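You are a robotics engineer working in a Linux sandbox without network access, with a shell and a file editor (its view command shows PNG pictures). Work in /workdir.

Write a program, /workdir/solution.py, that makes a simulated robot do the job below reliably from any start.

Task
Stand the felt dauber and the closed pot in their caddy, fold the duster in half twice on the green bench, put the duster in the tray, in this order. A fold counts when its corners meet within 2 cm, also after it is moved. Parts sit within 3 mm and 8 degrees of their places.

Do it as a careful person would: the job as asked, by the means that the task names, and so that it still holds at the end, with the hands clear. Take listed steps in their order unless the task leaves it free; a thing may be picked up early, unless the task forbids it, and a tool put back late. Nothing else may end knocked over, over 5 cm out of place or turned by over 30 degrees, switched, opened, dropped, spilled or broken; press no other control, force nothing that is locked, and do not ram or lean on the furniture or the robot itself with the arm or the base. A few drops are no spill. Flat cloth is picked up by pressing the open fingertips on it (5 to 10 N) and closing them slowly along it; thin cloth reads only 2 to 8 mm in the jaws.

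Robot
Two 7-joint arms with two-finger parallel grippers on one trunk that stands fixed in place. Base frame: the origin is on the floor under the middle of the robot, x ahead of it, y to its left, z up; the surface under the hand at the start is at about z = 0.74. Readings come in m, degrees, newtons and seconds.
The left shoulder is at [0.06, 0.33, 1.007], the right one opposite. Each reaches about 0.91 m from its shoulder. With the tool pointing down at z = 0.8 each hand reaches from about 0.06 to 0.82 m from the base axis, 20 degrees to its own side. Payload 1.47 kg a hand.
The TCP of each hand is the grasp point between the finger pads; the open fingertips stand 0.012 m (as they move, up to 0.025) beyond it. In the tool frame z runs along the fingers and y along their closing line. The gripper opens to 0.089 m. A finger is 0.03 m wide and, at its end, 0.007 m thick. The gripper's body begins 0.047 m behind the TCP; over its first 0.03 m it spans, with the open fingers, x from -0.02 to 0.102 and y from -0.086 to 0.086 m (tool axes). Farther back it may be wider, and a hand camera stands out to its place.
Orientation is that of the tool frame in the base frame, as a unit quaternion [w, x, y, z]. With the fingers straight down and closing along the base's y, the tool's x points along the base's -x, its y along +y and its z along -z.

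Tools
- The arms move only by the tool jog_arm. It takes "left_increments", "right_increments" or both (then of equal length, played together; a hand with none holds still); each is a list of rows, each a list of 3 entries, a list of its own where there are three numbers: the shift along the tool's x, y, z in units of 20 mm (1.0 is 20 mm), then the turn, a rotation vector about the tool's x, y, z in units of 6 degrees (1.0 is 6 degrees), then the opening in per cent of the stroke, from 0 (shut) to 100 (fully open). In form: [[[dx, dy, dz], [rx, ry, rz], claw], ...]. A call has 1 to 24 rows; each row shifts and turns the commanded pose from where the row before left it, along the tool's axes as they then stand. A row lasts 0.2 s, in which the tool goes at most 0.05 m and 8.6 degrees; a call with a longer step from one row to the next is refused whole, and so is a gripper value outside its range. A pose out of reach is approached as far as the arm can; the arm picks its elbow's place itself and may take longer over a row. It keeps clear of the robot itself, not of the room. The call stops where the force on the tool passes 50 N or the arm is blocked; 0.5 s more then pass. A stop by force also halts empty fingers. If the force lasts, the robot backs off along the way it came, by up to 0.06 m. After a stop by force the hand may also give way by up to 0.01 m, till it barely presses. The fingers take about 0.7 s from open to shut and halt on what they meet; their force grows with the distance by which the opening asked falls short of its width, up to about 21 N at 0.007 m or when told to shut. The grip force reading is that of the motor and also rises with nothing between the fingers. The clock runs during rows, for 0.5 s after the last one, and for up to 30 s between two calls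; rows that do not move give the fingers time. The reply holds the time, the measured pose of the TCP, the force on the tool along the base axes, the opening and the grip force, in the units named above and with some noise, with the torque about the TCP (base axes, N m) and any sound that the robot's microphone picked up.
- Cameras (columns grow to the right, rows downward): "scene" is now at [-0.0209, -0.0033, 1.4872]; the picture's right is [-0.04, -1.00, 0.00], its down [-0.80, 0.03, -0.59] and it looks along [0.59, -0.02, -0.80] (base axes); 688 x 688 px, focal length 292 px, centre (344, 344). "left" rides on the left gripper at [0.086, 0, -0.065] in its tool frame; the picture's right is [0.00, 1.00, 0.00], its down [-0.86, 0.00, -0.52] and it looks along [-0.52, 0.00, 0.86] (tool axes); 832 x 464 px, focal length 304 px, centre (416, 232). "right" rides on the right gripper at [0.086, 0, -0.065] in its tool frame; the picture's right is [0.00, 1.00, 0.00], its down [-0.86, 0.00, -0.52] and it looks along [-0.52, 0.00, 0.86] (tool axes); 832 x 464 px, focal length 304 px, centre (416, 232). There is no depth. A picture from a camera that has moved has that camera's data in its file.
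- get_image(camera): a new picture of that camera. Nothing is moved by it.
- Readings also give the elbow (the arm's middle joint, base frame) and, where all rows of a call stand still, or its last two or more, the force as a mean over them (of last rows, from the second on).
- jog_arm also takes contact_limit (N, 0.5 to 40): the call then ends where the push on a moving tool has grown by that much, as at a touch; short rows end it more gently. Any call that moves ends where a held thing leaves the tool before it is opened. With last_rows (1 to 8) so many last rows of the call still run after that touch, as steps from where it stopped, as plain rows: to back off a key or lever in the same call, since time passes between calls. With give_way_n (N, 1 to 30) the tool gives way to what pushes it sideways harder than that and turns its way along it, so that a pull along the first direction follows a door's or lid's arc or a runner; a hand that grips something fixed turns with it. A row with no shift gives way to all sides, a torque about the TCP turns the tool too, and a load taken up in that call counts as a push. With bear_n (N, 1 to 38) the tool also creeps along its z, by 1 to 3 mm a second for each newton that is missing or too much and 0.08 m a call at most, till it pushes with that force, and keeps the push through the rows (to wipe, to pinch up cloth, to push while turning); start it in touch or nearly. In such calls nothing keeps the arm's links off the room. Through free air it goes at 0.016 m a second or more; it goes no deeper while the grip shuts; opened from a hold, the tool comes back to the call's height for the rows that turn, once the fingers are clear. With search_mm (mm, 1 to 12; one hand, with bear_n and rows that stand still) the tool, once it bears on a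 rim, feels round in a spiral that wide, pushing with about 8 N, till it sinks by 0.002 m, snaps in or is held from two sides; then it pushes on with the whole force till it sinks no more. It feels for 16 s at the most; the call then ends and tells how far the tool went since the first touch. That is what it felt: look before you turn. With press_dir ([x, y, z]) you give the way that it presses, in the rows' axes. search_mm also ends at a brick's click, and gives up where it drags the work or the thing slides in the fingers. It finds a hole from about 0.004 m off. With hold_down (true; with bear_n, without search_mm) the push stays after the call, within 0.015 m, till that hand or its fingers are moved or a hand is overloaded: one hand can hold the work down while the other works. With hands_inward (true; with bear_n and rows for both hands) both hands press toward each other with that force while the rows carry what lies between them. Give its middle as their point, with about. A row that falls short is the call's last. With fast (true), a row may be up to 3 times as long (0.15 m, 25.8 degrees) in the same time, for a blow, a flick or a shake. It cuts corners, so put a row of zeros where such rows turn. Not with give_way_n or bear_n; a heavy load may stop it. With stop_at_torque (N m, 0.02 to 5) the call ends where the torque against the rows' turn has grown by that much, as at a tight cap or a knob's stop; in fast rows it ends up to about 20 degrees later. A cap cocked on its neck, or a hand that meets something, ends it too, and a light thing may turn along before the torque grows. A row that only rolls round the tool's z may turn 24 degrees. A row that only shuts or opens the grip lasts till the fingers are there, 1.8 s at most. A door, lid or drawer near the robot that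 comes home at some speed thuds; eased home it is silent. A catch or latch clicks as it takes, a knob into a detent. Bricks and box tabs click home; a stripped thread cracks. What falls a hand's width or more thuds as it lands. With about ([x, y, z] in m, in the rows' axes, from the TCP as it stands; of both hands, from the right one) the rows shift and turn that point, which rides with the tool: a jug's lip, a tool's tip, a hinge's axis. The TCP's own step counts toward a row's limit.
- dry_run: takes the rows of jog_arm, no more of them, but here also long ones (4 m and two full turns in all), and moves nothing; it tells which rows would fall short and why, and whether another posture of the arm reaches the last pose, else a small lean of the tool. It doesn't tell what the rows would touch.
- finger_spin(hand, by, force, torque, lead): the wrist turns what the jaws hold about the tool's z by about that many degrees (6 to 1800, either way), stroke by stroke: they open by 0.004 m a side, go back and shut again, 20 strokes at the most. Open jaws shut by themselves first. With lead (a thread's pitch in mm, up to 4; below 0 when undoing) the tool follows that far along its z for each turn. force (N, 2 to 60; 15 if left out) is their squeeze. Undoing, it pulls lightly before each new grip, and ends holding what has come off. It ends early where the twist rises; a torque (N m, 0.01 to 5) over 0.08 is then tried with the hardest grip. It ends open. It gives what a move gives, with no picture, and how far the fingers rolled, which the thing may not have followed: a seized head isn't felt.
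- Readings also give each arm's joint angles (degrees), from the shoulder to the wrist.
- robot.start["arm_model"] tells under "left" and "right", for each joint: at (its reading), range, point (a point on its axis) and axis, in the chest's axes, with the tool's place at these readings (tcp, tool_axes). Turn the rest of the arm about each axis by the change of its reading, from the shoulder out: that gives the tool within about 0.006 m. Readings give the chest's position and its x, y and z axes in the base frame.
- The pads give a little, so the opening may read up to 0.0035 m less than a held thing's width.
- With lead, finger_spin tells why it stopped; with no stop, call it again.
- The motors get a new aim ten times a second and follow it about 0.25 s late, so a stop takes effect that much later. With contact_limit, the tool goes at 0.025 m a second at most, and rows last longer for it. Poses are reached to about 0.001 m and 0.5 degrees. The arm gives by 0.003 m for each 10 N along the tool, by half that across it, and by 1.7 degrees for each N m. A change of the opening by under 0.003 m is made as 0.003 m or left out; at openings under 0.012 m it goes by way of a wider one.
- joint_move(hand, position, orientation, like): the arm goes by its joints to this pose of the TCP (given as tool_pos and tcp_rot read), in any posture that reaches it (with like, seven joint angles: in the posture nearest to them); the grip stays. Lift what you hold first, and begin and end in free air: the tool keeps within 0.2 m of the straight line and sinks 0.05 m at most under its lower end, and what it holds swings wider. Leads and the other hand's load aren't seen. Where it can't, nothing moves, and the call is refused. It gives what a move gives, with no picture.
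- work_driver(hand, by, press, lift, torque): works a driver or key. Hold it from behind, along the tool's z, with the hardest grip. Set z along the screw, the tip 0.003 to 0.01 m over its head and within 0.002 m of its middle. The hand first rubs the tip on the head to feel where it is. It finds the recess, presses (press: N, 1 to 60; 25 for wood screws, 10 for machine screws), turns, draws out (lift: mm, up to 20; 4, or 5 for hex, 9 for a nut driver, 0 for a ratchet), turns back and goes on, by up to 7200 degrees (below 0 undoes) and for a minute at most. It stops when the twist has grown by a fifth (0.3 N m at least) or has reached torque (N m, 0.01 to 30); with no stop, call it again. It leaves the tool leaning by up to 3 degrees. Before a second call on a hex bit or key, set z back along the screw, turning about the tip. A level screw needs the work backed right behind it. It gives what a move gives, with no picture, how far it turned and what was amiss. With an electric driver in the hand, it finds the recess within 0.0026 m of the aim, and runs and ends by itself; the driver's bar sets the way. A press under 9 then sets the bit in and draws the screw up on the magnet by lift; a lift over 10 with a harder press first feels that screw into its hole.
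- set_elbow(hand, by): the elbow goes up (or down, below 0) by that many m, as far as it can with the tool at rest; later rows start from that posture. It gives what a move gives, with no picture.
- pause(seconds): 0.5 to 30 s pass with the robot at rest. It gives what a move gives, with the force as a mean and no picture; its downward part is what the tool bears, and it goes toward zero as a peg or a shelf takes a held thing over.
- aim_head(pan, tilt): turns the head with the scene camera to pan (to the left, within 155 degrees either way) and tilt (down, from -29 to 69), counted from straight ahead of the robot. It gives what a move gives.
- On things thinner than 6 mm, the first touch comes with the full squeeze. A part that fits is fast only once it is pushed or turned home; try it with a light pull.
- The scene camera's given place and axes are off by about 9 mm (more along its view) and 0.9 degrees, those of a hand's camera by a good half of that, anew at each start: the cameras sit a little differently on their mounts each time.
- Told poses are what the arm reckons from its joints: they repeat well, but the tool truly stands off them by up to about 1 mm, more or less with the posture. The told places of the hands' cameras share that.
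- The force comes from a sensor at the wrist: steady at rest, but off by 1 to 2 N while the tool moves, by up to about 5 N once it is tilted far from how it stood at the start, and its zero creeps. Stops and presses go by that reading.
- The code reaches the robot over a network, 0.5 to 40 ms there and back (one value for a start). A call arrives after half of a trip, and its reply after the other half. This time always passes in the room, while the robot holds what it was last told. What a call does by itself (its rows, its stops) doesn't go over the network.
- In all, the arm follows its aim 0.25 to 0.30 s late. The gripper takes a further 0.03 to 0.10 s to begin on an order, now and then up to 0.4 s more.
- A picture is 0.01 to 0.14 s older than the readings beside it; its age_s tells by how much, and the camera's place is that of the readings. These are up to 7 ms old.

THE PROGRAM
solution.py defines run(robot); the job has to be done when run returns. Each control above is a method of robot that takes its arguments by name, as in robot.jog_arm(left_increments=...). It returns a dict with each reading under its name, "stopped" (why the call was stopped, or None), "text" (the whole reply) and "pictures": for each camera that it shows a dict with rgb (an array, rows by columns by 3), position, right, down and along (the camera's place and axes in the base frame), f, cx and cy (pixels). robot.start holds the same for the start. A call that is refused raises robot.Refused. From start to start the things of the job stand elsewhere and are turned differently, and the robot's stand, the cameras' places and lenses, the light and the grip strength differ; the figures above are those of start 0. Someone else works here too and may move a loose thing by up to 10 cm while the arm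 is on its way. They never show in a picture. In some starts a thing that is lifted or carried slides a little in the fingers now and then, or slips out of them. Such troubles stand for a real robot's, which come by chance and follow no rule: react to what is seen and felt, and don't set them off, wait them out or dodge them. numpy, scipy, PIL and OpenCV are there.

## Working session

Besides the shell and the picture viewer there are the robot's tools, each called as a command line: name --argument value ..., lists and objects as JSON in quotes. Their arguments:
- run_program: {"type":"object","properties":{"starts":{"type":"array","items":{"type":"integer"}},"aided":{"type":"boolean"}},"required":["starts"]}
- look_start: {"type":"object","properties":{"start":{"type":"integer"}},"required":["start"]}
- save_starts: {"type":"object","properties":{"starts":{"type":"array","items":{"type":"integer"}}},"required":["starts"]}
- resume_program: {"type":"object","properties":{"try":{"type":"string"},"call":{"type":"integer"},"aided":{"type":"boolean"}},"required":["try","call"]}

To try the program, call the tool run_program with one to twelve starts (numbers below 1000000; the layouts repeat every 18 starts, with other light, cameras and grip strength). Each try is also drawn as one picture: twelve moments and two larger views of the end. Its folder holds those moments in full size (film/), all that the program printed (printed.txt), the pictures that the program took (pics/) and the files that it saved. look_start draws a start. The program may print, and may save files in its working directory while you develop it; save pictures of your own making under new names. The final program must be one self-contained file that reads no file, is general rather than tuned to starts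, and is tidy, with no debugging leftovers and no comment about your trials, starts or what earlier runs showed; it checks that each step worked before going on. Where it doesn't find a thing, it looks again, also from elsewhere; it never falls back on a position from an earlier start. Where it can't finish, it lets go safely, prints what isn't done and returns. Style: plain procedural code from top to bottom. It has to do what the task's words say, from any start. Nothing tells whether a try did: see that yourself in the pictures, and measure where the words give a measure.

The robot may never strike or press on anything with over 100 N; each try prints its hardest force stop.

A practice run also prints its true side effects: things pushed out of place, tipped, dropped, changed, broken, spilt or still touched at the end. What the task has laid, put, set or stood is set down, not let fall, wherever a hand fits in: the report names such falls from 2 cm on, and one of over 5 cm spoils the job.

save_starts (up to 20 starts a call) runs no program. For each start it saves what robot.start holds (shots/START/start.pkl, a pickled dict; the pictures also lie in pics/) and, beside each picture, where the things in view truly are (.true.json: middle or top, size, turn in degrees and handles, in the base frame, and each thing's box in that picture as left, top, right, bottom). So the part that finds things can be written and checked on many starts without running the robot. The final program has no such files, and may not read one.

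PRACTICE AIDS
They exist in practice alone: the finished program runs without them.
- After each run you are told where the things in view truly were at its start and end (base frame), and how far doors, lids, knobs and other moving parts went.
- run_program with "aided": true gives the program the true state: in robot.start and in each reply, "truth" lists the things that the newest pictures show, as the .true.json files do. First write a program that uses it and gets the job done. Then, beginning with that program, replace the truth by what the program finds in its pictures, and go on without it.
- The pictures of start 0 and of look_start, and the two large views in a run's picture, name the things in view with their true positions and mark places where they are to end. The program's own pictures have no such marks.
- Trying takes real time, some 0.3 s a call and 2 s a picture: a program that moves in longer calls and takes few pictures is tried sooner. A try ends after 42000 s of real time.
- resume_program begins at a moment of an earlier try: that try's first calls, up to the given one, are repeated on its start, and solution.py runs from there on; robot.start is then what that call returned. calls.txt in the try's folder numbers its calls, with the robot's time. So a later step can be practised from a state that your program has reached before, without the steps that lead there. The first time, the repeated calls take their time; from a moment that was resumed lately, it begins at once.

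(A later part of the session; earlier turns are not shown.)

run_program --starts '[85,86,87,88,89,90,91,92,93,94,96,98]' --aided true

```text
start 85: the program ran to its end; ended at 1032 s after 526 calls; force stops 0; side effects: none; picture: runs/087_start85/film.png
truly, at the start (base frame, m): caddy middle [0.362, -0.253, 0.748], turned -96.0 degrees; turned pot middle [0.344, -0.102, 0.759], turned 115.0 degrees; turned lid middle [0.254, -0.158, 0.756], turned -43.0 degrees; felt dauber middle [0.276, -0.242, 0.767], turned -179.0 degrees; duster middle [0.339, 0.118, 0.756], its own corners [[0.386, 0.134, 0.741], [0.436, 0.073, 0.763], [0.235, 0.087, 0.741], [0.288, 0.209, 0.741]], 29% lying open; green bench top [0.54, -0.32, 0.74], turned -180.0 degrees; tray top [0.554, -0.174, 0.745], turned -108.0 degrees; vane wheel middle [0.478, -0.43, 0.763], turned -90.0 degrees; maple pillar middle [0.312, -0.373, 0.822], turned -90.0 degrees; maple pillar middle [0.312, -0.421, 0.822], turned -90.0 degrees; red candle middle [0.258, -0.373, 0.78], turned -90.0 degrees; red candle middle [0.258, -0.421, 0.78], turned -90.0 degrees; pillar rack middle [0.285, -0.445, 0.752], turned -90.0 degrees; tray middle [0.554, -0.174, 0.755], turned -108.0 degrees; pyramid base middle [0.445, -0.64, 0.755], turned -90.0 degrees; candle pyramid leaflet middle [0.729, -0.64, 0.873], turned -90.0 degrees
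truly, at the end (base frame, m): caddy middle [0.364, -0.252, 0.748], turned -96.0 degrees; turned pot middle [0.367, -0.224, 0.763], turned 115.0 degrees; turned lid middle [0.367, -0.224, 0.79], turned -43.0 degrees; felt dauber middle [0.359, -0.295, 0.771], turned -180.0 degrees; duster middle [0.5, 0.149, 0.75], its own corners [[0.556, 0.211, 0.747], [0.398, 0.264, 0.745], [0.391, 0.024, 0.741], [0.675, 0.04, 0.749]], 48% lying open; green bench top [0.54, -0.32, 0.74], turned -180.0 degrees; tray top [0.554, -0.174, 0.745], turned -108.0 degrees; maple pillar middle [0.312, -0.517, 0.822], turned -90.0 degrees; maple pillar middle [0.312, -0.469, 0.822], turned -90.0 degrees; maple pillar middle [0.312, -0.421, 0.822], turned -90.0 degrees; red tape gun middle [0.404, 0.45, 0.769], turned 0.0 degrees; pyramid base middle [0.445, -0.64, 0.755], turned -90.0 degrees; postal carton back wall middle [0.38, 0.65, 0.751], turned to 178.0 degrees (shut 90.0, open 0.0); maple pillar middle [0.312, -0.373, 0.822], turned -90.0 degrees; postal carton back top flap middle [0.469, 0.65, 0.751], turned to 0.0 degrees (shut 90.0, open 0.0); turned tree middle [0.258, -0.596, 0.783], turned -90.0 degrees
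truly, parts that move: postal carton right wall turns from 90 (shut) to 0 (open) degrees: 2 at the start, 2 to 2 on the way, 2 at the end; postal carton back wall turns from 90 (shut) to 0 (open) degrees: 178 at the start, 178 to 178 on the way, 178 at the end; postal carton back top flap turns from 90 (shut) to 0 (open) degrees: 0 at the start, 0 to 0 on the way, 0 at the end; postal carton right bottom flap turns from 90 (shut) to 0 (open) degrees: -0 at the start, -0 to -0 on the way, -0 at the end; postal carton back bottom flap turns from 90 (shut) to 0 (open) degrees: 0 at the start, 0 to 0 on the way, 0 at the end; postal carton left wall turns from 90 (shut) to 0 (open) degrees: 2 at the start, 2 to 2 on the way, 2 at the end; postal carton left top flap turns from 90 (shut) to 0 (open) degrees: 0 at the start, 0 to 0 on the way, 0 at the end; postal carton front bottom flap turns from 90 (shut) to 0 (open) degrees: 0 at the start, 0 to 0 on the way, 0 at the end
Not done: time.

start 86: the program ran to its end; ended at 434 s after 230 calls; force stops 0; side effects: none; picture: runs/087_start86/film.png
truly, at the start (base frame, m): caddy middle [0.379, -0.198, 0.748], turned -100.0 degrees; turned pot middle [0.334, -0.01, 0.759], turned 93.0 degrees; turned lid middle [0.229, -0.037, 0.756], turned -78.0 degrees; felt dauber middle [0.291, -0.254, 0.767], turned 161.0 degrees; duster middle [0.383, 0.165, 0.756], its own corners [[0.423, 0.178, 0.741], [0.479, 0.126, 0.767], [0.268, 0.14, 0.741], [0.371, 0.252, 0.741]], 28% lying open; green bench top [0.54, -0.27, 0.74], turned 180.0 degrees; tray top [0.576, -0.152, 0.745], turned -98.0 degrees; maple pillar middle [0.312, -0.323, 0.822], turned -90.0 degrees; maple pillar middle [0.312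, -0.371, 0.822], turned -90.0 degrees; maple pillar middle [0.312, -0.419, 0.822], turned -90.0 degrees; tray middle [0.576, -0.152, 0.755], turned -98.0 degrees; red candle middle [0.258, -0.323, 0.78], turned -90.0 degrees; vane wheel middle [0.478, -0.38, 0.763], turned -90.0 degrees; red candle middle [0.258, -0.371, 0.78], turned -90.0 degrees; maple pillar middle [0.312, -0.467, 0.822], turned -90.0 degrees; pillar rack middle [0.285, -0.395, 0.752], turned -90.0 degrees
truly, at the end (base frame, m): caddy middle [0.381, -0.2, 0.748], turned -100.0 degrees; turned pot middle [0.387, -0.173, 0.763], turned 94.0 degrees; turned lid middle [0.387, -0.173, 0.79], turned -79.0 degrees; felt dauber middle [0.374, -0.242, 0.771], turned 159.0 degrees; duster middle [0.571, -0.146, 0.749], its own corners [[0.648, -0.081, 0.752], [0.643, -0.07, 0.748], [0.642, -0.072, 0.752], [0.647, -0.069, 0.753]], 25% lying open; green bench top [0.54, -0.27, 0.74], turned 180.0 degrees; tray top [0.576, -0.152, 0.745], turned -98.0 degrees; maple pillar middle [0.312, -0.467, 0.822], turned -90.0 degrees; red tape gun middle [0.404, 0.5, 0.769], turned 0.0 degrees; maple pillar middle [0.312, -0.419, 0.822], turned -90.0 degrees; pyramid base middle [0.445, -0.59, 0.755], turned -90.0 degrees; fan shaft middle [0.258, -0.734, 0.825], turned -90.0 degrees; turned tree middle [0.258, -0.546, 0.783], turned -90.0 degrees; maple pillar middle [0.312, -0.371, 0.822], turned -90.0 degrees; turned tree middle [0.258, -0.593, 0.783], turned -90.0 degrees; turned tree middle [0.258, -0.64, 0.783], turned -90.0 degrees
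truly, parts that move: postal carton back wall turns from 90 (shut) to 0 (open) degrees: 178 at the start, 178 to 178 on the way, 178 at the end; postal carton back top flap turns from 90 (shut) to 0 (open) degrees: 0 at the start, 0 to 0 on the way, 0 at the end; postal carton back bottom flap turns from 90 (shut) to 0 (open) degrees: 0 at the start, 0 to 0 on the way, 0 at the end; postal carton left wall turns from 90 (shut) to 0 (open) degrees: 2 at the start, 2 to 2 on the way, 2 at the end; postal carton left top flap turns from 90 (shut) to 0 (open) degrees: 0 at the start, 0 to 0 on the way, 0 at the end
Done.

start 87: the program ran to its end; ended at 649 s after 360 calls; force stops 0; side effects: none; picture: runs/087_start87/film.png
truly, at the start (base frame, m): caddy middle [0.438, -0.146, 0.748], turned -92.0 degrees; turned pot middle [0.386, 0.039, 0.759], turned -133.0 degrees; turned lid middle [0.35, -0.149, 0.756], turned -88.0 degrees; felt dauber middle [0.357, -0.258, 0.767], turned -164.0 degrees; duster middle [0.46, 0.248, 0.757], its own corners [[0.49, 0.302, 0.741], [0.559, 0.223, 0.763], [0.369, 0.167, 0.741], [0.426, 0.317, 0.741]], 28% lying open; green bench top [0.64, -0.27, 0.74], turned 180.0 degrees; tray top [0.633, -0.104, 0.745], turned -96.0 degrees; maple pillar middle [0.412, -0.323, 0.822], turned -90.0 degrees; maple pillar middle [0.412, -0.371, 0.822], turned -90.0 degrees; maple pillar middle [0.412, -0.419, 0.822], turned -90.0 degrees; red candle middle [0.358, -0.323, 0.78], turned -90.0 degrees; red candle middle [0.358, -0.371, 0.78], turned -90.0 degrees; maple pillar middle [0.412, -0.467, 0.822], turned -90.0 degrees; vane wheel middle [0.578, -0.38, 0.763], turned -90.0 degrees; pillar rack middle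 [0.385, -0.395, 0.752], turned -90.0 degrees; red candle middle [0.358, -0.419, 0.78], turned -90.0 degrees
truly, at the end (base frame, m): caddy middle [0.438, -0.145, 0.748], turned -92.0 degrees; turned pot middle [0.439, -0.117, 0.763], turned -135.0 degrees; turned lid middle [0.44, -0.116, 0.79], turned -88.0 degrees; felt dauber middle [0.436, -0.189, 0.771], turned -165.0 degrees; duster middle [0.626, -0.083, 0.749], its own corners [[0.696, -0.02, 0.752], [0.695, -0.011, 0.745], [0.694, -0.011, 0.757], [0.698, -0.011, 0.76]], 25% lying open; green bench top [0.64, -0.27, 0.74], turned 180.0 degrees; tray top [0.633, -0.104, 0.745], turned -96.0 degrees; maple pillar middle [0.412, -0.467, 0.822], turned -90.0 degrees; fan shaft middle [0.358, -0.734, 0.825], turned -90.0 degrees; maple pillar middle [0.412, -0.419, 0.822], turned -90.0 degrees; turned tree middle [0.358, -0.546, 0.783], turned -90.0 degrees; turned tree middle [0.358, -0.593, 0.783], turned -90.0 degrees; turned tree middle [0.358, -0.64, 0.783], turned -90.0 degrees; red candle middle [0.358, -0.467, 0.78], turned -90.0 degrees; maple pillar middle [0.412, -0.371, 0.822], turned -90.0 degrees; turned tree middle [0.358, -0.687, 0.783], turned -90.0 degrees
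truly, parts that move: postal carton right bottom flap turns from 90 (shut) to 0 (open) degrees: -0 at the start, -0 to -0 on the way, -0 at the end; postal carton back bottom flap turns from 90 (shut) to 0 (open) degrees: 0 at the start, 0 to 0 on the way, 0 at the end; postal carton back wall turns from 90 (shut) to 0 (open) degrees: 178 at the start, 178 to 178 on the way, 178 at the end; postal carton back top flap turns from 90 (shut) to 0 (open) degrees: 0 at the start, 0 to 0 on the way, 0 at the end; postal carton front bottom flap turns from 90 (shut) to 0 (open) degrees: 0 at the start, 0 to 0 on the way, 0 at the end; postal carton left bottom flap turns from 90 (shut) to 0 (open) degrees: 0 at the start, 0 to 0 on the way, 0 at the end
Done.

start 88: the program ran to its end; ended at 498 s after 273 calls; force stops 0; side effects: none; picture: runs/087_start88/film.png
truly, at the start (base frame, m): caddy middle [0.443, -0.146, 0.748], turned -100.0 degrees; turned pot middle [0.346, -0.168, 0.759], turned 165.0 degrees; turned lid middle [0.419, -0.015, 0.756], turned 44.0 degrees; felt dauber middle [0.394, -0.253, 0.767], turned -131.0 degrees; duster middle [0.442, 0.207, 0.754], its own corners [[0.511, 0.195, 0.742], [0.531, 0.154, 0.761], [0.318, 0.185, 0.741], [0.442, 0.3, 0.741]], 30% lying open; green bench top [0.64, -0.27, 0.74], turned 180.0 degrees; tray top [0.642, -0.118, 0.745], turned -76.0 degrees; maple pillar middle [0.412, -0.323, 0.822], turned -90.0 degrees; maple pillar middle [0.412, -0.371, 0.822], turned -90.0 degrees; maple pillar middle [0.412, -0.419, 0.822], turned -90.0 degrees; red candle middle [0.358, -0.323, 0.78], turned -90.0 degrees; red candle middle [0.358, -0.371, 0.78], turned -90.0 degrees; maple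 pillar middle [0.412, -0.467, 0.822], turned -90.0 degrees; red candle middle [0.358, -0.419, 0.78], turned -90.0 degrees; pillar rack middle [0.385, -0.395, 0.752], turned -90.0 degrees; red candle middle [0.358, -0.467, 0.78], turned -90.0 degrees
truly, at the end (base frame, m): caddy middle [0.443, -0.142, 0.748], turned -101.0 degrees; turned pot middle [0.448, -0.114, 0.763], turned 166.0 degrees; turned lid middle [0.448, -0.114, 0.79], turned 44.0 degrees; felt dauber middle [0.435, -0.184, 0.771], turned -123.0 degrees; duster middle [0.647, -0.113, 0.748], its own corners [[0.697, -0.032, 0.755], [0.7, -0.017, 0.746], [0.697, -0.022, 0.75], [0.696, -0.021, 0.751]], 26% lying open; green bench top [0.64, -0.27, 0.74], turned 180.0 degrees; tray top [0.642, -0.118, 0.745], turned -76.0 degrees; maple pillar middle [0.412, -0.467, 0.822], turned -90.0 degrees; fan shaft middle [0.358, -0.734, 0.825], turned -90.0 degrees; maple pillar middle [0.412, -0.419, 0.822], turned -90.0 degrees; turned tree middle [0.358, -0.546, 0.783], turned -90.0 degrees; turned tree middle [0.358, -0.593, 0.783], turned -90.0 degrees; turned tree middle [0.358, -0.64, 0.783], turned -90.0 degrees; red candle middle [0.358, -0.467, 0.78], turned -90.0 degrees; maple pillar middle [0.412, -0.371, 0.822], turned -90.0 degrees; turned tree middle [0.358, -0.687, 0.783], turned -90.0 degrees
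truly, parts that move: postal carton back bottom flap turns from 90 (shut) to 0 (open) degrees: 0 at the start, 0 to 0 on the way, 0 at the end; postal carton back wall turns from 90 (shut) to 0 (open) degrees: 178 at the start, 178 to 178 on the way, 178 at the end; postal carton back top flap turns from 90 (shut) to 0 (open) degrees: 0 at the start, 0 to 0 on the way, 0 at the end; postal carton front bottom flap turns from 90 (shut) to 0 (open) degrees: 0 at the start, 0 to 0 on the way, 0 at the end; postal carton left bottom flap turns from 90 (shut) to 0 (open) degrees: 0 at the start, 0 to 0 on the way, 0 at the end
Done.

start 89: the program ran to its end; ended at 983 s after 516 calls; force stops 0; side effects: none; picture: runs/087_start89/film.png
truly, at the start (base frame, m): caddy middle [0.446, -0.238, 0.748], turned -93.0 degrees; turned pot middle [0.414, -0.117, 0.759], turned -85.0 degrees; turned lid middle [0.338, -0.058, 0.756], turned 94.0 degrees; felt dauber middle [0.444, -0.362, 0.767], turned -46.0 degrees; duster middle [0.421, 0.124, 0.755], its own corners [[0.469, 0.142, 0.741], [0.524, 0.085, 0.765], [0.32, 0.093, 0.742], [0.384, 0.208, 0.741]], 28% lying open; green bench top [0.64, -0.37, 0.74], turned 180.0 degrees; tray top [0.646, -0.225, 0.745], turned -66.0 degrees; maple pillar middle [0.412, -0.423, 0.822], turned -90.0 degrees; maple pillar middle [0.412, -0.471, 0.822], turned -90.0 degrees; red candle middle [0.358, -0.423, 0.78], turned -90.0 degrees; maple pillar middle [0.412, -0.519, 0.822], turned -90.0 degrees; red candle middle [0.358, -0.471, 0.78], turned -90.0 degrees; maple pillar middle [0.412, -0.567, 0.822], turned -90.0 degrees; pillar rack middle [0.385, -0.495, 0.752], turned -90.0 degrees; red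 candle middle [0.358, -0.519, 0.78], turned -90.0 degrees; vane wheel middle [0.578, -0.48, 0.763], turned -90.0 degrees
truly, at the end (base frame, m): caddy middle [0.446, -0.237, 0.748], turned -93.0 degrees; turned pot middle [0.448, -0.209, 0.763], turned -84.0 degrees; turned lid middle [0.449, -0.208, 0.79], turned 95.0 degrees; felt dauber middle [0.445, -0.279, 0.771], turned -48.0 degrees; duster middle [0.643, -0.206, 0.749], its own corners [[0.673, -0.112, 0.747], [0.675, -0.118, 0.746], [0.685, -0.114, 0.758], [0.679, -0.101, 0.747]], 27% lying open; green bench top [0.64, -0.37, 0.74], turned 180.0 degrees; tray top [0.646, -0.225, 0.745], turned -66.0 degrees; maple pillar middle [0.412, -0.567, 0.822], turned -90.0 degrees; maple pillar middle [0.412, -0.519, 0.822], turned -90.0 degrees; maple pillar middle [0.412, -0.471, 0.822], turned -90.0 degrees; maple pillar middle [0.412, -0.423, 0.822], turned -90.0 degrees; red candle middle [0.358, -0.567, 0.78], turned -90.0 degrees; red candle middle [0.358, -0.519, 0.78], turned -90.0 degrees; turned tree middle [0.358, -0.646, 0.783], turned -90.0 degrees; red candle middle [0.358, -0.471, 0.78], turned -90.0 degrees; postal carton back bottom flap middle [0.391, 0.6, 0.751], turned to 0.0 degrees (shut 90.0, open 0.0)
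truly, parts that move: postal carton back bottom flap turns from 90 (shut) to 0 (open) degrees: 0 at the start, 0 to 0 on the way, 0 at the end; postal carton back wall turns from 90 (shut) to 0 (open) degrees: 178 at the start, 178 to 178 on the way, 178 at the end; postal carton back top flap turns from 90 (shut) to 0 (open) degrees: 0 at the start, 0 to 0 on the way, 0 at the end; postal carton front bottom flap turns from 90 (shut) to 0 (open) degrees: 0 at the start, 0 to 0 on the way, 0 at the end; postal carton left bottom flap turns from 90 (shut) to 0 (open) degrees: 0 at the start, 0 to 0 on the way, 0 at the end; postal carton left wall turns from 90 (shut) to 0 (open) degrees: 2 at the start, 2 to 2 on the way, 2 at the end; postal carton left top flap turns from 90 (shut) to 0 (open) degrees: 0 at the start, 0 to 0 on the way, 0 at the end
Done.

start 90: the program ran to its end; ended at 1046 s after 545 calls; force stops 0; side effects: none; picture: runs/087_start90/film.png
truly, at the start (base frame, m): caddy middle [0.496, -0.263, 0.748], turned -86.0 degrees; turned pot middle [0.501, -0.103, 0.759], turned -87.0 degrees; turned lid middle [0.41, -0.083, 0.756], turned -51.0 degrees; felt dauber middle [0.403, -0.231, 0.767], turned -127.0 degrees; duster middle [0.547, 0.089, 0.759], its own corners [[0.579, 0.126, 0.743], [0.646, 0.093, 0.761], [0.447, 0.03, 0.741], [0.511, 0.157, 0.744]], 25% lying open; green bench top [0.69, -0.37, 0.74], turned 180.0 degrees; tray top [0.69, -0.236, 0.745], turned -115.0 degrees; maple pillar middle [0.462, -0.423, 0.822], turned -90.0 degrees; maple pillar middle [0.462, -0.471, 0.822], turned -90.0 degrees; red candle middle [0.408, -0.423, 0.78], turned -90.0 degrees; maple pillar middle [0.462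, -0.519, 0.822], turned -90.0 degrees; red candle middle [0.408, -0.471, 0.78], turned -90.0 degrees; maple pillar middle [0.462, -0.567, 0.822], turned -90.0 degrees; red candle middle [0.408, -0.519, 0.78], turned -90.0 degrees; pillar rack middle [0.435, -0.495, 0.752], turned -90.0 degrees; red candle middle [0.408, -0.567, 0.78], turned -90.0 degrees
truly, at the end (base frame, m): caddy middle [0.497, -0.264, 0.748], turned -86.0 degrees; turned pot middle [0.495, -0.236, 0.763], turned -87.0 degrees; turned lid middle [0.496, -0.235, 0.79], turned -52.0 degrees; felt dauber middle [0.5, -0.306, 0.771], turned -126.0 degrees; duster middle [0.511, 0.084, 0.742], its own corners [[0.673, 0.234, 0.75], [0.364, 0.24, 0.744], [0.389, -0.052, 0.741], [0.654, -0.074, 0.741]], 94% lying open; green bench top [0.69, -0.37, 0.74], turned 180.0 degrees; tray top [0.69, -0.236, 0.745], turned -115.0 degrees; maple pillar middle [0.462, -0.567, 0.822], turned -90.0 degrees; maple pillar middle [0.462, -0.519, 0.822], turned -90.0 degrees; maple pillar middle [0.462, -0.471, 0.822], turned -90.0 degrees; maple pillar middle [0.462, -0.423, 0.822], turned -90.0 degrees; red candle middle [0.408, -0.567, 0.78], turned -90.0 degrees; red candle middle [0.408, -0.519, 0.78], turned -90.0 degrees; turned tree middle [0.408, -0.646, 0.783], turned -90.0 degrees; red candle middle [0.408, -0.471, 0.78], turned -90.0 degrees; turned tree middle [0.408, -0.693, 0.783], turned -90.0 degrees
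truly, parts that move: postal carton back bottom flap turns from 90 (shut) to 0 (open) degrees: 0 at the start, 0 to 0 on the way, 0 at the end; postal carton back wall turns from 90 (shut) to 0 (open) degrees: 178 at the start, 178 to 178 on the way, 178 at the end; postal carton back top flap turns from 90 (shut) to 0 (open) degrees: 0 at the start, 0 to 0 on the way, 0 at the end; postal carton front bottom flap turns from 90 (shut) to 0 (open) degrees: 0 at the start, 0 to 0 on the way, 0 at the end; postal carton left bottom flap turns from 90 (shut) to 0 (open) degrees: 0 at the start, 0 to 0 on the way, 0 at the end; postal carton left wall turns from 90 (shut) to 0 (open) degrees: 2 at the start, 2 to 2 on the way, 2 at the end; postal carton left top flap turns from 90 (shut) to 0 (open) degrees: 0 at the start, 0 to 0 on the way, 0 at the end
Not done: time.

start 91: the program ran to its end; ended at 1041 s after 537 calls; force stops 0; side effects: none; picture: runs/087_start91/film.png
truly, at the start (base frame, m): caddy middle [0.397, -0.249, 0.748], turned -96.0 degrees; turned pot middle [0.304, -0.088, 0.759], turned -106.0 degrees; turned lid middle [0.295, -0.236, 0.756], turned -151.0 degrees; felt dauber middle [0.398, -0.358, 0.767], turned 32.0 degrees; duster middle [0.403, 0.031, 0.756], its own corners [[0.436, 0.053, 0.741], [0.491, -0.007, 0.764], [0.294, -0.011, 0.741], [0.383, 0.107, 0.741]], 26% lying open; green bench top [0.59, -0.37, 0.74], turned 180.0 degrees; tray top [0.581, -0.246, 0.745], turned -82.0 degrees; maple pillar middle [0.362, -0.423, 0.822], turned -90.0 degrees; maple pillar middle [0.362, -0.471, 0.822], turned -90.0 degrees; maple pillar middle [0.362, -0.519, 0.822], turned -90.0 degrees; maple pillar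 middle [0.362, -0.567, 0.822], turned -90.0 degrees; vane wheel middle [0.528, -0.48, 0.763], turned -90.0 degrees; red candle middle [0.308, -0.423, 0.78], turned -90.0 degrees; pillar rack middle [0.335, -0.495, 0.752], turned -90.0 degrees; tray middle [0.581, -0.246, 0.755], turned -82.0 degrees; pyramid base middle [0.495, -0.69, 0.755], turned -90.0 degrees
truly, at the end (base frame, m): caddy middle [0.397, -0.248, 0.748], turned -96.0 degrees; turned pot middle [0.4, -0.22, 0.763], turned -105.0 degrees; turned lid middle [0.401, -0.22, 0.79], turned -147.0 degrees; felt dauber middle [0.394, -0.291, 0.771], turned 32.0 degrees; duster middle [0.628, 0.048, 0.743], its own corners [[0.754, -0.096, 0.744], [0.749, 0.201, 0.741], [0.459, 0.181, 0.742], [0.514, -0.121, 0.741]], 88% lying open; green bench top [0.59, -0.37, 0.74], turned 180.0 degrees; tray top [0.581, -0.246, 0.745], turned -82.0 degrees; maple pillar middle [0.362, -0.567, 0.822], turned -90.0 degrees; maple pillar middle [0.362, -0.519, 0.822], turned -90.0 degrees; maple pillar middle [0.362, -0.471, 0.822], turned -90.0 degrees; maple pillar middle [0.362, -0.423, 0.822], turned -90.0 degrees; red candle middle [0.308, -0.567, 0.78], turned -90.0 degrees; red candle middle [0.308, -0.519, 0.78], turned -90.0 degrees; postal carton back wall middle [0.43, 0.6, 0.751], turned to 178.0 degrees (shut 90.0, open 0.0); turned tree middle [0.308, -0.646, 0.783], turned -90.0 degrees; red candle middle [0.308, -0.471, 0.78], turned -90.0 degrees
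truly, parts that move: postal carton back wall turns from 90 (shut) to 0 (open) degrees: 178 at the start, 178 to 178 on the way, 178 at the end; postal carton back bottom flap turns from 90 (shut) to 0 (open) degrees: 0 at the start, 0 to 0 on the way, 0 at the end; postal carton back top flap turns from 90 (shut) to 0 (open) degrees: 0 at the start, 0 to 0 on the way, 0 at the end; postal carton front bottom flap turns from 90 (shut) to 0 (open) degrees: 0 at the start, 0 to 0 on the way, 0 at the end; postal carton left wall turns from 90 (shut) to 0 (open) degrees: 2 at the start, 2 to 2 on the way, 2 at the end; postal carton left bottom flap turns from 90 (shut) to 0 (open) degrees: 0 at the start, 0 to 0 on the way, 0 at the end; postal carton left top flap turns from 90 (shut) to 0 (open) degrees: 0 at the start, 0 to 0 on the way, 0 at the end
Not done: time.

start 92: the program ran to its end; ended at 517 s after 278 calls; force stops 0; side effects: none; picture: runs/087_start92/film.png
truly, at the start (base frame, m): caddy middle [0.46, -0.245, 0.748], turned -75.0 degrees; turned pot middle [0.45, -0.071, 0.759], turned 76.0 degrees; turned lid middle [0.348, -0.209, 0.756], turned -109.0 degrees; felt dauber middle [0.335, -0.069, 0.767], turned -178.0 degrees; duster middle [0.507, 0.125, 0.756], its own corners [[0.525, 0.175, 0.741], [0.609, 0.163, 0.755], [0.42, 0.036, 0.741], [0.459, 0.19, 0.741]], 27% lying open; green bench top [0.64, -0.32, 0.74], turned 180.0 degrees; tray top [0.649, -0.207, 0.745], turned -81.0 degrees; maple pillar middle [0.412, -0.373, 0.822], turned -90.0 degrees; maple pillar middle [0.412, -0.421, 0.822], turned -90.0 degrees; red candle middle [0.358, -0.373, 0.78], turned -90.0 degrees; maple pillar middle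 [0.412, -0.469, 0.822], turned -90.0 degrees; red candle middle [0.358, -0.421, 0.78], turned -90.0 degrees; maple pillar middle [0.412, -0.517, 0.822], turned -90.0 degrees; red candle middle [0.358, -0.469, 0.78], turned -90.0 degrees; pillar rack middle [0.385, -0.445, 0.752], turned -90.0 degrees; red candle middle [0.358, -0.517, 0.78], turned -90.0 degrees
truly, at the end (base frame, m): caddy middle [0.461, -0.245, 0.748], turned -75.0 degrees; turned pot middle [0.454, -0.218, 0.763], turned 78.0 degrees; turned lid middle [0.454, -0.218, 0.79], turned -109.0 degrees; felt dauber middle [0.472, -0.287, 0.771], turned -178.0 degrees; duster middle [0.651, -0.203, 0.749], its own corners [[0.716, -0.132, 0.749], [0.709, -0.111, 0.746], [0.712, -0.111, 0.746], [0.716, -0.124, 0.748]], 26% lying open; green bench top [0.64, -0.32, 0.74], turned 180.0 degrees; tray top [0.649, -0.207, 0.745], turned -81.0 degrees; maple pillar middle [0.412, -0.517, 0.822], turned -90.0 degrees; maple pillar middle [0.412, -0.469, 0.822], turned -90.0 degrees; maple pillar middle [0.412, -0.421, 0.822], turned -90.0 degrees; turned tree middle [0.358, -0.596, 0.783], turned -90.0 degrees; red candle middle [0.358, -0.517, 0.78], turned -90.0 degrees; turned tree middle [0.358, -0.643, 0.783], turned -90.0 degrees; red candle middle [0.358, -0.469, 0.78], turned -90.0 degrees; maple pillar middle [0.412, -0.373, 0.822], turned -90.0 degrees; fan shaft middle [0.358, -0.784, 0.825], turned -90.0 degrees
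truly, parts that move: postal carton right bottom flap turns from 90 (shut) to 0 (open) degrees: -0 at the start, -0 to -0 on the way, -0 at the end; postal carton back bottom flap turns from 90 (shut) to 0 (open) degrees: 0 at the start, 0 to 0 on the way, 0 at the end; postal carton right wall turns from 90 (shut) to 0 (open) degrees: 2 at the start, 2 to 2 on the way, 2 at the end; postal carton back wall turns from 90 (shut) to 0 (open) degrees: 178 at the start, 178 to 178 on the way, 178 at the end; postal carton right top flap turns from 90 (shut) to 0 (open) degrees: -0 at the start, -0 to -0 on the way, -0 at the end; postal carton back top flap turns from 90 (shut) to 0 (open) degrees: 0 at the start, 0 to 0 on the way, 0 at the end; postal carton front bottom flap turns from 90 (shut) to 0 (open) degrees: 0 at the start, 0 to 0 on the way, 0 at the end
Done.

start 93: the program ran to its end; ended at 514 s after 275 calls; force stops 0; side effects: none; picture: runs/087_start93/film.png
truly, at the start (base frame, m): caddy middle [0.4, -0.1, 0.748], turned -90.0 degrees; turned pot middle [0.301, -0.05, 0.759], turned 38.0 degrees; turned lid middle [0.372, 0.063, 0.756], turned -110.0 degrees; felt dauber middle [0.384, -0.202, 0.767], turned 22.0 degrees; duster middle [0.463, 0.233, 0.756], its own corners [[0.508, 0.251, 0.741], [0.549, 0.168, 0.761], [0.335, 0.225, 0.741], [0.469, 0.322, 0.741]], 29% lying open; green bench top [0.59, -0.22, 0.74], turned -180.0 degrees; tray top [0.589, -0.086, 0.745], turned -80.0 degrees; maple pillar middle [0.362, -0.273, 0.822], turned -90.0 degrees; maple pillar middle [0.362, -0.321, 0.822], turned -90.0 degrees; red candle middle [0.308, -0.273, 0.78], turned -90.0 degrees; tray middle [0.589, -0.086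, 0.755], turned -80.0 degrees; maple pillar middle [0.362, -0.369, 0.822], turned -90.0 degrees; red candle middle [0.308, -0.321, 0.78], turned -90.0 degrees; vane wheel middle [0.528, -0.33, 0.763], turned -90.0 degrees; pillar rack middle [0.335, -0.345, 0.752], turned -90.0 degrees; maple pillar middle [0.362, -0.417, 0.822], turned -90.0 degrees
truly, at the end (base frame, m): caddy middle [0.401, -0.1, 0.748], turned -90.0 degrees; turned pot middle [0.401, -0.072, 0.763], turned 39.0 degrees; turned lid middle [0.4, -0.072, 0.79], turned -109.0 degrees; felt dauber middle [0.401, -0.143, 0.771], turned 21.0 degrees; duster middle [0.593, -0.072, 0.748], its own corners [[0.651, 0.003, 0.754], [0.648, 0.02, 0.747], [0.652, 0.018, 0.75], [0.648, 0.01, 0.76]], 26% lying open; green bench top [0.59, -0.22, 0.74], turned -180.0 degrees; tray top [0.589, -0.086, 0.745], turned -80.0 degrees; fan shaft middle [0.308, -0.684, 0.825], turned -90.0 degrees; maple pillar middle [0.362, -0.417, 0.822], turned -90.0 degrees; red tape gun middle [0.454, 0.55, 0.769], turned 0.0 degrees; turned tree middle [0.308, -0.543, 0.783], turned -90.0 degrees; turned tree middle [0.308, -0.59, 0.783], turned -90.0 degrees; turned tree middle [0.308, -0.496, 0.783], turned -90.0 degrees; turned tree middle [0.308, -0.637, 0.783], turned -90.0 degrees; maple pillar middle [0.362, -0.369, 0.822], turned -90.0 degrees; pyramid base middle [0.495, -0.54, 0.755], turned -90.0 degrees
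truly, parts that move: postal carton right wall turns from 90 (shut) to 0 (open) degrees: 2 at the start, 2 to 2 on the way, 2 at the end; postal carton right bottom flap turns from 90 (shut) to 0 (open) degrees: -0 at the start, -0 to -0 on the way, -0 at the end; postal carton back wall turns from 90 (shut) to 0 (open) degrees: 178 at the start, 178 to 178 on the way, 178 at the end; postal carton back bottom flap turns from 90 (shut) to 0 (open) degrees: 0 at the start, 0 to 0 on the way, 0 at the end; postal carton back top flap turns from 90 (shut) to 0 (open) degrees: 0 at the start, 0 to 0 on the way, 0 at the end
Done.

start 94: the program ran to its end; ended at 405 s after 231 calls; force stops 0; side effects: none; picture: runs/087_start94/film.png
truly, at the start (base frame, m): caddy middle [0.518, -0.281, 0.748], turned -90.0 degrees; turned pot middle [0.507, -0.072, 0.759], turned 168.0 degrees; turned lid middle [0.422, -0.22, 0.756], turned -19.0 degrees; felt dauber middle [0.38, -0.342, 0.767], turned 67.0 degrees; duster middle [0.518, 0.073, 0.76], its own corners [[0.546, 0.123, 0.741], [0.608, 0.043, 0.754], [0.413, 0.011, 0.741], [0.496, 0.153, 0.742]], 26% lying open; green bench top [0.69, -0.37, 0.74], turned -180.0 degrees; tray top [0.699, -0.222, 0.745], turned -75.0 degrees; maple pillar middle [0.462, -0.423, 0.822], turned -90.0 degrees; maple pillar middle [0.462, -0.471, 0.822], turned -90.0 degrees; maple pillar middle [0.462, -0.519, 0.822], turned -90.0 degrees; maple pillar middle [0.462, -0.567, 0.822], turned -90.0 degrees; vane wheel middle [0.628, -0.48, 0.763], turned -90.0 degrees; pillar rack middle [0.435, -0.495, 0.752], turned -90.0 degrees; tray middle [0.699, -0.222, 0.755], turned -75.0 degrees; turned tree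 middle [0.408, -0.646, 0.783], turned -90.0 degrees; pyramid base middle [0.595, -0.69, 0.755], turned -90.0 degrees
truly, at the end (base frame, m): caddy middle [0.519, -0.28, 0.748], turned -90.0 degrees; turned pot middle [0.52, -0.253, 0.763], turned 168.0 degrees; turned lid middle [0.519, -0.253, 0.79], turned -19.0 degrees; felt dauber middle [0.519, -0.323, 0.771], turned 67.0 degrees; duster middle [0.693, -0.215, 0.749], its own corners [[0.74, -0.121, 0.748], [0.727, -0.118, 0.746], [0.73, -0.12, 0.748], [0.737, -0.116, 0.748]], 26% lying open; green bench top [0.69, -0.37, 0.74], turned -180.0 degrees; tray top [0.699, -0.222, 0.745], turned -75.0 degrees; maple pillar middle [0.462, -0.567, 0.822], turned -90.0 degrees; maple pillar middle [0.462, -0.519, 0.822], turned -90.0 degrees; maple pillar middle [0.462, -0.471, 0.822], turned -90.0 degrees; maple pillar middle [0.462, -0.423, 0.822], turned -90.0 degrees; red candle middle [0.408, -0.567, 0.78], turned -90.0 degrees; red candle middle [0.408, -0.519, 0.78], turned -90.0 degrees; turned tree middle [0.408, -0.646, 0.783], turned -90.0 degrees; red candle middle [0.408, -0.471, 0.78], turned -90.0 degrees; turned tree middle [0.408, -0.693, 0.783], turned -90.0 degrees
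truly, parts that move: postal carton right bottom flap turns from 90 (shut) to 0 (open) degrees: -0 at the start, -0 to -0 on the way, -0 at the end; postal carton back bottom flap turns from 90 (shut) to 0 (open) degrees: 0 at the start, 0 to 0 on the way, 0 at the end; postal carton back wall turns from 90 (shut) to 0 (open) degrees: 178 at the start, 178 to 178 on the way, 178 at the end; postal carton right wall turns from 90 (shut) to 0 (open) degrees: 2 at the start, 2 to 2 on the way, 2 at the end; postal carton back top flap turns from 90 (shut) to 0 (open) degrees: 0 at the start, 0 to 0 on the way, 0 at the end; postal carton front bottom flap turns from 90 (shut) to 0 (open) degrees: 0 at the start, 0 to 0 on the way, 0 at the end; postal carton left bottom flap turns from 90 (shut) to 0 (open) degrees: 0 at the start, 0 to 0 on the way, 0 at the end
Done.

start 96: the program ran to its end; ended at 492 s after 283 calls; force stops 0; side effects: none; picture: runs/087_start96/film.png
truly, at the start (base frame, m): caddy middle [0.502, -0.127, 0.748], turned -113.0 degrees; turned pot middle [0.394, -0.167, 0.759], turned 98.0 degrees; turned lid middle [0.402, -0.294, 0.756], turned -164.0 degrees; felt dauber middle [0.409, -0.109, 0.767], turned 7.0 degrees; duster middle [0.532, 0.132, 0.764], its own corners [[0.552, 0.165, 0.74], [0.623, 0.13, 0.757], [0.443, 0.057, 0.742], [0.479, 0.193, 0.741]], 25% lying open; green bench top [0.69, -0.32, 0.74], turned 180.0 degrees; tray top [0.704, -0.176, 0.745], turned -94.0 degrees; maple pillar middle [0.462, -0.373, 0.822], turned -90.0 degrees; maple pillar middle [0.462, -0.421, 0.822], turned -90.0 degrees; red candle middle [0.408, -0.373, 0.78], turned -90.0 degrees; red candle middle [0.408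, -0.421, 0.78], turned -90.0 degrees; maple pillar middle [0.462, -0.469, 0.822], turned -90.0 degrees; red candle middle [0.408, -0.469, 0.78], turned -90.0 degrees; pillar rack middle [0.435, -0.445, 0.752], turned -90.0 degrees; maple pillar middle [0.462, -0.517, 0.822], turned -90.0 degrees; red candle middle [0.408, -0.517, 0.78], turned -90.0 degrees
truly, at the end (base frame, m): caddy middle [0.5, -0.126, 0.748], turned -112.0 degrees; turned pot middle [0.511, -0.099, 0.763], turned 108.0 degrees; turned lid middle [0.511, -0.1, 0.79], turned -165.0 degrees; felt dauber middle [0.484, -0.166, 0.771], turned 10.0 degrees; duster middle [0.7, -0.166, 0.749], its own corners [[0.77, -0.093, 0.751], [0.762, -0.085, 0.746], [0.765, -0.085, 0.746], [0.774, -0.086, 0.746]], 26% lying open; green bench top [0.69, -0.32, 0.74], turned 180.0 degrees; tray top [0.704, -0.176, 0.745], turned -94.0 degrees; maple pillar middle [0.462, -0.517, 0.822], turned -90.0 degrees; maple pillar middle [0.462, -0.469, 0.822], turned -90.0 degrees; maple pillar middle [0.462, -0.421, 0.822], turned -90.0 degrees; turned tree middle [0.408, -0.596, 0.783], turned -90.0 degrees; red candle middle [0.408, -0.517, 0.78], turned -90.0 degrees; turned tree middle [0.408, -0.643, 0.783], turned -90.0 degrees; red candle middle [0.408, -0.469, 0.78], turned -90.0 degrees; fan shaft middle [0.408, -0.784, 0.825], turned -90.0 degrees; maple pillar middle [0.462, -0.373, 0.822], turned -90.0 degrees
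truly, parts that move: postal carton right bottom flap turns from 90 (shut) to 0 (open) degrees: -0 at the start, -0 to -0 on the way, -0 at the end; postal carton back bottom flap turns from 90 (shut) to 0 (open) degrees: 0 at the start, 0 to 0 on the way, 0 at the end; postal carton right wall turns from 90 (shut) to 0 (open) degrees: 2 at the start, 2 to 2 on the way, 2 at the end; postal carton back wall turns from 90 (shut) to 0 (open) degrees: 178 at the start, 178 to 178 on the way, 178 at the end; postal carton back top flap turns from 90 (shut) to 0 (open) degrees: 0 at the start, 0 to 0 on the way, 0 at the end; postal carton front bottom flap turns from 90 (shut) to 0 (open) degrees: 0 at the start, 0 to 0 on the way, 0 at the end; postal carton left bottom flap turns from 90 (shut) to 0 (open) degrees: 0 at the start, 0 to 0 on the way, 0 at the end
Done.

start 98: the program ran to its end; ended at 1053 s after 526 calls; force stops 0; side effects: none; picture: runs/087_start98/film.png
truly, at the start (base frame, m): caddy middle [0.555, -0.335, 0.748], turned -90.0 degrees; turned pot middle [0.569, -0.099, 0.759], turned 23.0 degrees; turned lid middle [0.452, -0.361, 0.756], turned -164.0 degrees; felt dauber middle [0.513, -0.217, 0.767], turned -41.0 degrees; duster middle [0.57, 0.064, 0.757], its own corners [[0.614, 0.089, 0.741], [0.664, 0.023, 0.756], [0.46, 0.037, 0.741], [0.566, 0.152, 0.741]], 29% lying open; green bench top [0.74, -0.42, 0.74], turned 180.0 degrees; tray top [0.739, -0.306, 0.745], turned -83.0 degrees; maple pillar middle [0.512, -0.473, 0.822], turned -90.0 degrees; maple pillar middle [0.512, -0.521, 0.822], turned -90.0 degrees; red candle middle [0.458, -0.473, 0.78], turned -90.0 degrees; maple pillar middle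 [0.512, -0.569, 0.822], turned -90.0 degrees; red candle middle [0.458, -0.521, 0.78], turned -90.0 degrees; red candle middle [0.458, -0.569, 0.78], turned -90.0 degrees; maple pillar middle [0.512, -0.617, 0.822], turned -90.0 degrees; pillar rack middle [0.485, -0.545, 0.752], turned -90.0 degrees; red candle middle [0.458, -0.617, 0.78], turned -90.0 degrees
truly, at the end (base frame, m): caddy middle [0.556, -0.336, 0.748], turned -90.0 degrees; turned pot middle [0.555, -0.308, 0.763], turned 33.0 degrees; turned lid middle [0.556, -0.308, 0.79], turned -166.0 degrees; felt dauber middle [0.556, -0.378, 0.771], turned -40.0 degrees; duster middle [0.561, 0.017, 0.747], its own corners [[0.725, 0.147, 0.741], [0.602, -0.091, 0.749], [0.435, -0.128, 0.754], [0.46, 0.117, 0.741]], 71% lying open; green bench top [0.74, -0.42, 0.74], turned 180.0 degrees; tray top [0.739, -0.306, 0.745], turned -83.0 degrees; maple pillar middle [0.512, -0.569, 0.822], turned -90.0 degrees; maple pillar middle [0.512, -0.521, 0.822], turned -90.0 degrees; maple pillar middle [0.512, -0.617, 0.822], turned -90.0 degrees; maple pillar middle [0.512, -0.473, 0.822], turned -90.0 degrees; red candle middle [0.458, -0.569, 0.78], turned -90.0 degrees; red candle middle [0.458, -0.521, 0.78], turned -90.0 degrees; red candle middle [0.458, -0.617, 0.78], turned -90.0 degrees; red candle middle [0.458, -0.473, 0.78], turned -90.0 degrees; turned tree middle [0.458, -0.696, 0.783], turned -90.0 degrees
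truly, parts that move: postal carton back bottom flap turns from 90 (shut) to 0 (open) degrees: 0 at the start, 0 to 0 on the way, 0 at the end; postal carton right bottom flap turns from 90 (shut) to 0 (open) degrees: -0 at the start, -0 to -0 on the way, -0 at the end; postal carton back wall turns from 90 (shut) to 0 (open) degrees: 178 at the start, 178 to 178 on the way, 178 at the end; postal carton front bottom flap turns from 90 (shut) to 0 (open) degrees: 0 at the start, 0 to 0 on the way, 0 at the end; postal carton left bottom flap turns from 90 (shut) to 0 (open) degrees: 0 at the start, 0 to 0 on the way, 0 at the end; postal carton left wall turns from 90 (shut) to 0 (open) degrees: 2 at the start, 2 to 2 on the way, 2 at the end; postal carton back top flap turns from 90 (shut) to 0 (open) degrees: 0 at the start, 0 to 0 on the way, 0 at the end; postal carton left top flap turns from 90 (shut) to 0 (open) degrees: 0 at the start, 0 to 0 on the way, 0 at the end
Not done: time.
```

```bash
cd /workdir; python3 dev/ls.py 087; wc -l src/*.py
```

```text
85 [0:.30] S [1:.65] S [2:.89] short U [3:.94] U [4:.99] U [5:.99] S [6:.82] U [7:.82] S [8:.83] U [9:.83] S [10:.83] U [11:.83] S [12:.84] U [13:.98] U [14:1.04] F1 [15:.53 g2,6] PE(d42 w8.1>3.2) F2 [16:.27] p0.0,5.7 S [17:.26] p0.0,6.5 S [18:.26] S [19:.36] S [20:.37] S
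86 [0:.28] S [1:.68] S [2:.80] STOP U [3:1.00] F1 [4:.52 g6,8] PE(d42 w7.6>7.6) F2 [5:.26 g11 s0,2] pat [6:.26 g8 s0,2] slide [7:.26 g9 s0,2] PE(d50 w2.4>2.4) draw_in [8:.27 g13 s11,1] lay_in_tray do_job
87 [0:.28] S [1:.72] S [2:.80] U [3:.80] abandon S [4:.47] S [5:.78] U [6:1.00] F1 [7:.52 g6,8] PE(d42 w5.3>5.3) F2 [8:.27 g21 s18,2] pat [9:.27 g18 s14,2] slide [10:.27 g16 s13,2] PE(d50 w2.4>2.4) draw_in [11:.27 g20 s20,4] smooth [12:.27 g13 s16,1] smooth [13:.27 g12 s16,1] smooth [14:.26 g15 s16,0] lay_in_tray do_job
88 [0:.31] S [1:.75] U [2:.79] S [3:.81] U [4:1.01] F1 [5:.52 g7,7] PE(d42 w5.6>5.6) F2 [6:.26 g14 s8,1] pat [7:.26 g11 s6,2] slide [8:.26 g11 s1,3] PE(d50 w2.5>2.5) draw_in [9:.28 g15 s13,8] slide [10:.27 g18 s15,5] lay_in_tray do_job
89 [0:.28] S [1:.65] S [2:.64] S [3:.87] U [4:.92] U [5:1.00] F1 [6:.52 g8,14] PE(d42 w12.8>12.5) F2 [7:.36] S [8:.34] S [9:.33] S [10:.44] S [11:.72] S [12:.83] U [13:.95] U [14:1.00] F1 [15:.52 g9,13] PE(d42 w6.4>6.4) F2 [16:.28 g27 s22,6] pat [17:.28 g27 s0,18] slide [18:.28 g27 s8,14] PE(d50 w3.2>3.2) draw_in [19:.30 g25 s22,2] slide [20:.30 g21 s20,3] smooth [21:.30 g21 s20,3] smooth [22:.29 g18 s14,2] lay_in_tray do_job
90 [0:.26] S [1:.61] S [2:.83] U [3:.97] U [4:.98] U [5:.99] S [6:.81] U [7:.81] S [8:.82] U [9:1.00] U [10:1.01] F1 [11:.52 g5,7] PE(d42 w6.7>6.7) F2 [12:.26 g20 s10,2] pat [13:.26 g11 s1,2] slide [14:.26 g13 s1,2] PE(d50 w2.5>2.5) draw_in [15:.24] slide [16:.26] lay_in_tray [17:.17] [18:.25] p4.5 K [19:.22] S [20:.19] S [21:.57] S [22:.81] U [23:.87] U [24:.97] U
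91 [0:.27] S [1:.67] S [2:.80] U [3:.80] S [4:.91] U [5:.98] F1 [6:.53 g3,9] PE(d42 w8.5>3.7) F2 [7:.27 g16 s12,2] pat [8:.27 g18 s14,2] slide [9:.27 g18 s14,1] PE(d50 w2.7>2.7) draw_in [10:.28 g53 s37,14] slide [11:.30 g60 s48,12] smooth [12:.29 g48 s40,12] smooth [13:.28 g40 s34,13] smooth [14:.28 g38 s34,13] lay_in_tray [15:.20] [16:.27 g38 s12,14] p3.1 K [17:.30 g68,68] short short S [18:.30 g68,68] S [19:.42] S [20:.60] abandon S [21:.31] p0.0,2.7 S [22:.34] S [23:.71] S [24:.82] U
92 [0:.28] S [1:.69] S [2:.81] U [3:.83] S [4:.85] U [5:1.00] F1 [6:.52 g5,5] PE(d42 w5.0>5.0) F2 [7:.27 g16 s0,1] pat [8:.27 g16 s1,1] slide [9:.27 g16 s1,8] PE(d50 w3.2>3.2) draw_in [10:.28 g22 s1,0] slide [11:.28 g22 s1,1] lay_in_tray do_job
93 [0:.30] S [1:.71] S [2:.80] U [3:.99] U [4:1.01] F1 [5:.52 g5,28] PE(d42 w8.1>4.5) F2 [6:.26 g25 s20,8] pat [7:.26 g12 s5,3] slide [8:.26 g12 s5,4] PE(d50 w2.4>2.4) draw_in [9:.27 g12 s20,1] slide [10:.27 g19 s18,2] smooth [11:.27 g19 s16,4] lay_in_tray do_job
94 [0:.27] S [1:.54] S [2:.78] U [3:.98] F1 [4:.52 g6,47] PE(d42 w7.2>7.2) F2 [5:.26 g52 s0,2] pat [6:.27 g53 s3,2] slide [7:.27 g52 s0,0] PE(d50 w3.2>3.2) draw_in [8:.27 g13 s0,1] lay_in_tray do_job
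96 [0:.25] S [1:.47] S [2:.73] S [3:.82] U [4:.92] U [5:1.00] F1 [6:.52 g10,11] PE(d42 w7.6>7.6) F2 [7:.28 g11 s5,2] pat [8:.28 g12 s0,1] slide [9:.28 g13 s6,2] PE(d50 w6.0>6.0) draw_in [10:.28 g12 s6,1] lay_in_tray do_job
98 [0:.30] S [1:.51] S [2:.72] S [3:.84] U [4:1.01] F1 [5:.53 g1,5] PE(d42 w8.4>3.2) F2 [6:.27 g70 s48,46] pat [7:.27 g18 s1,48] S [8:.33] S [9:.48] S [10:.44] S [11:.39] S [12:.41] p5.6 p5.6 p5.2 K [13:.30] S [14:.59 g185,190] S [15:.66] abandon S [16:.49] S
  213 src/a_motion.py
  226 src/b_sight.py
  136 src/c_parts.py
  560 src/d_cloth.py
   54 src/e_main.py
   98 src/z_dev.py
 1287 total
```

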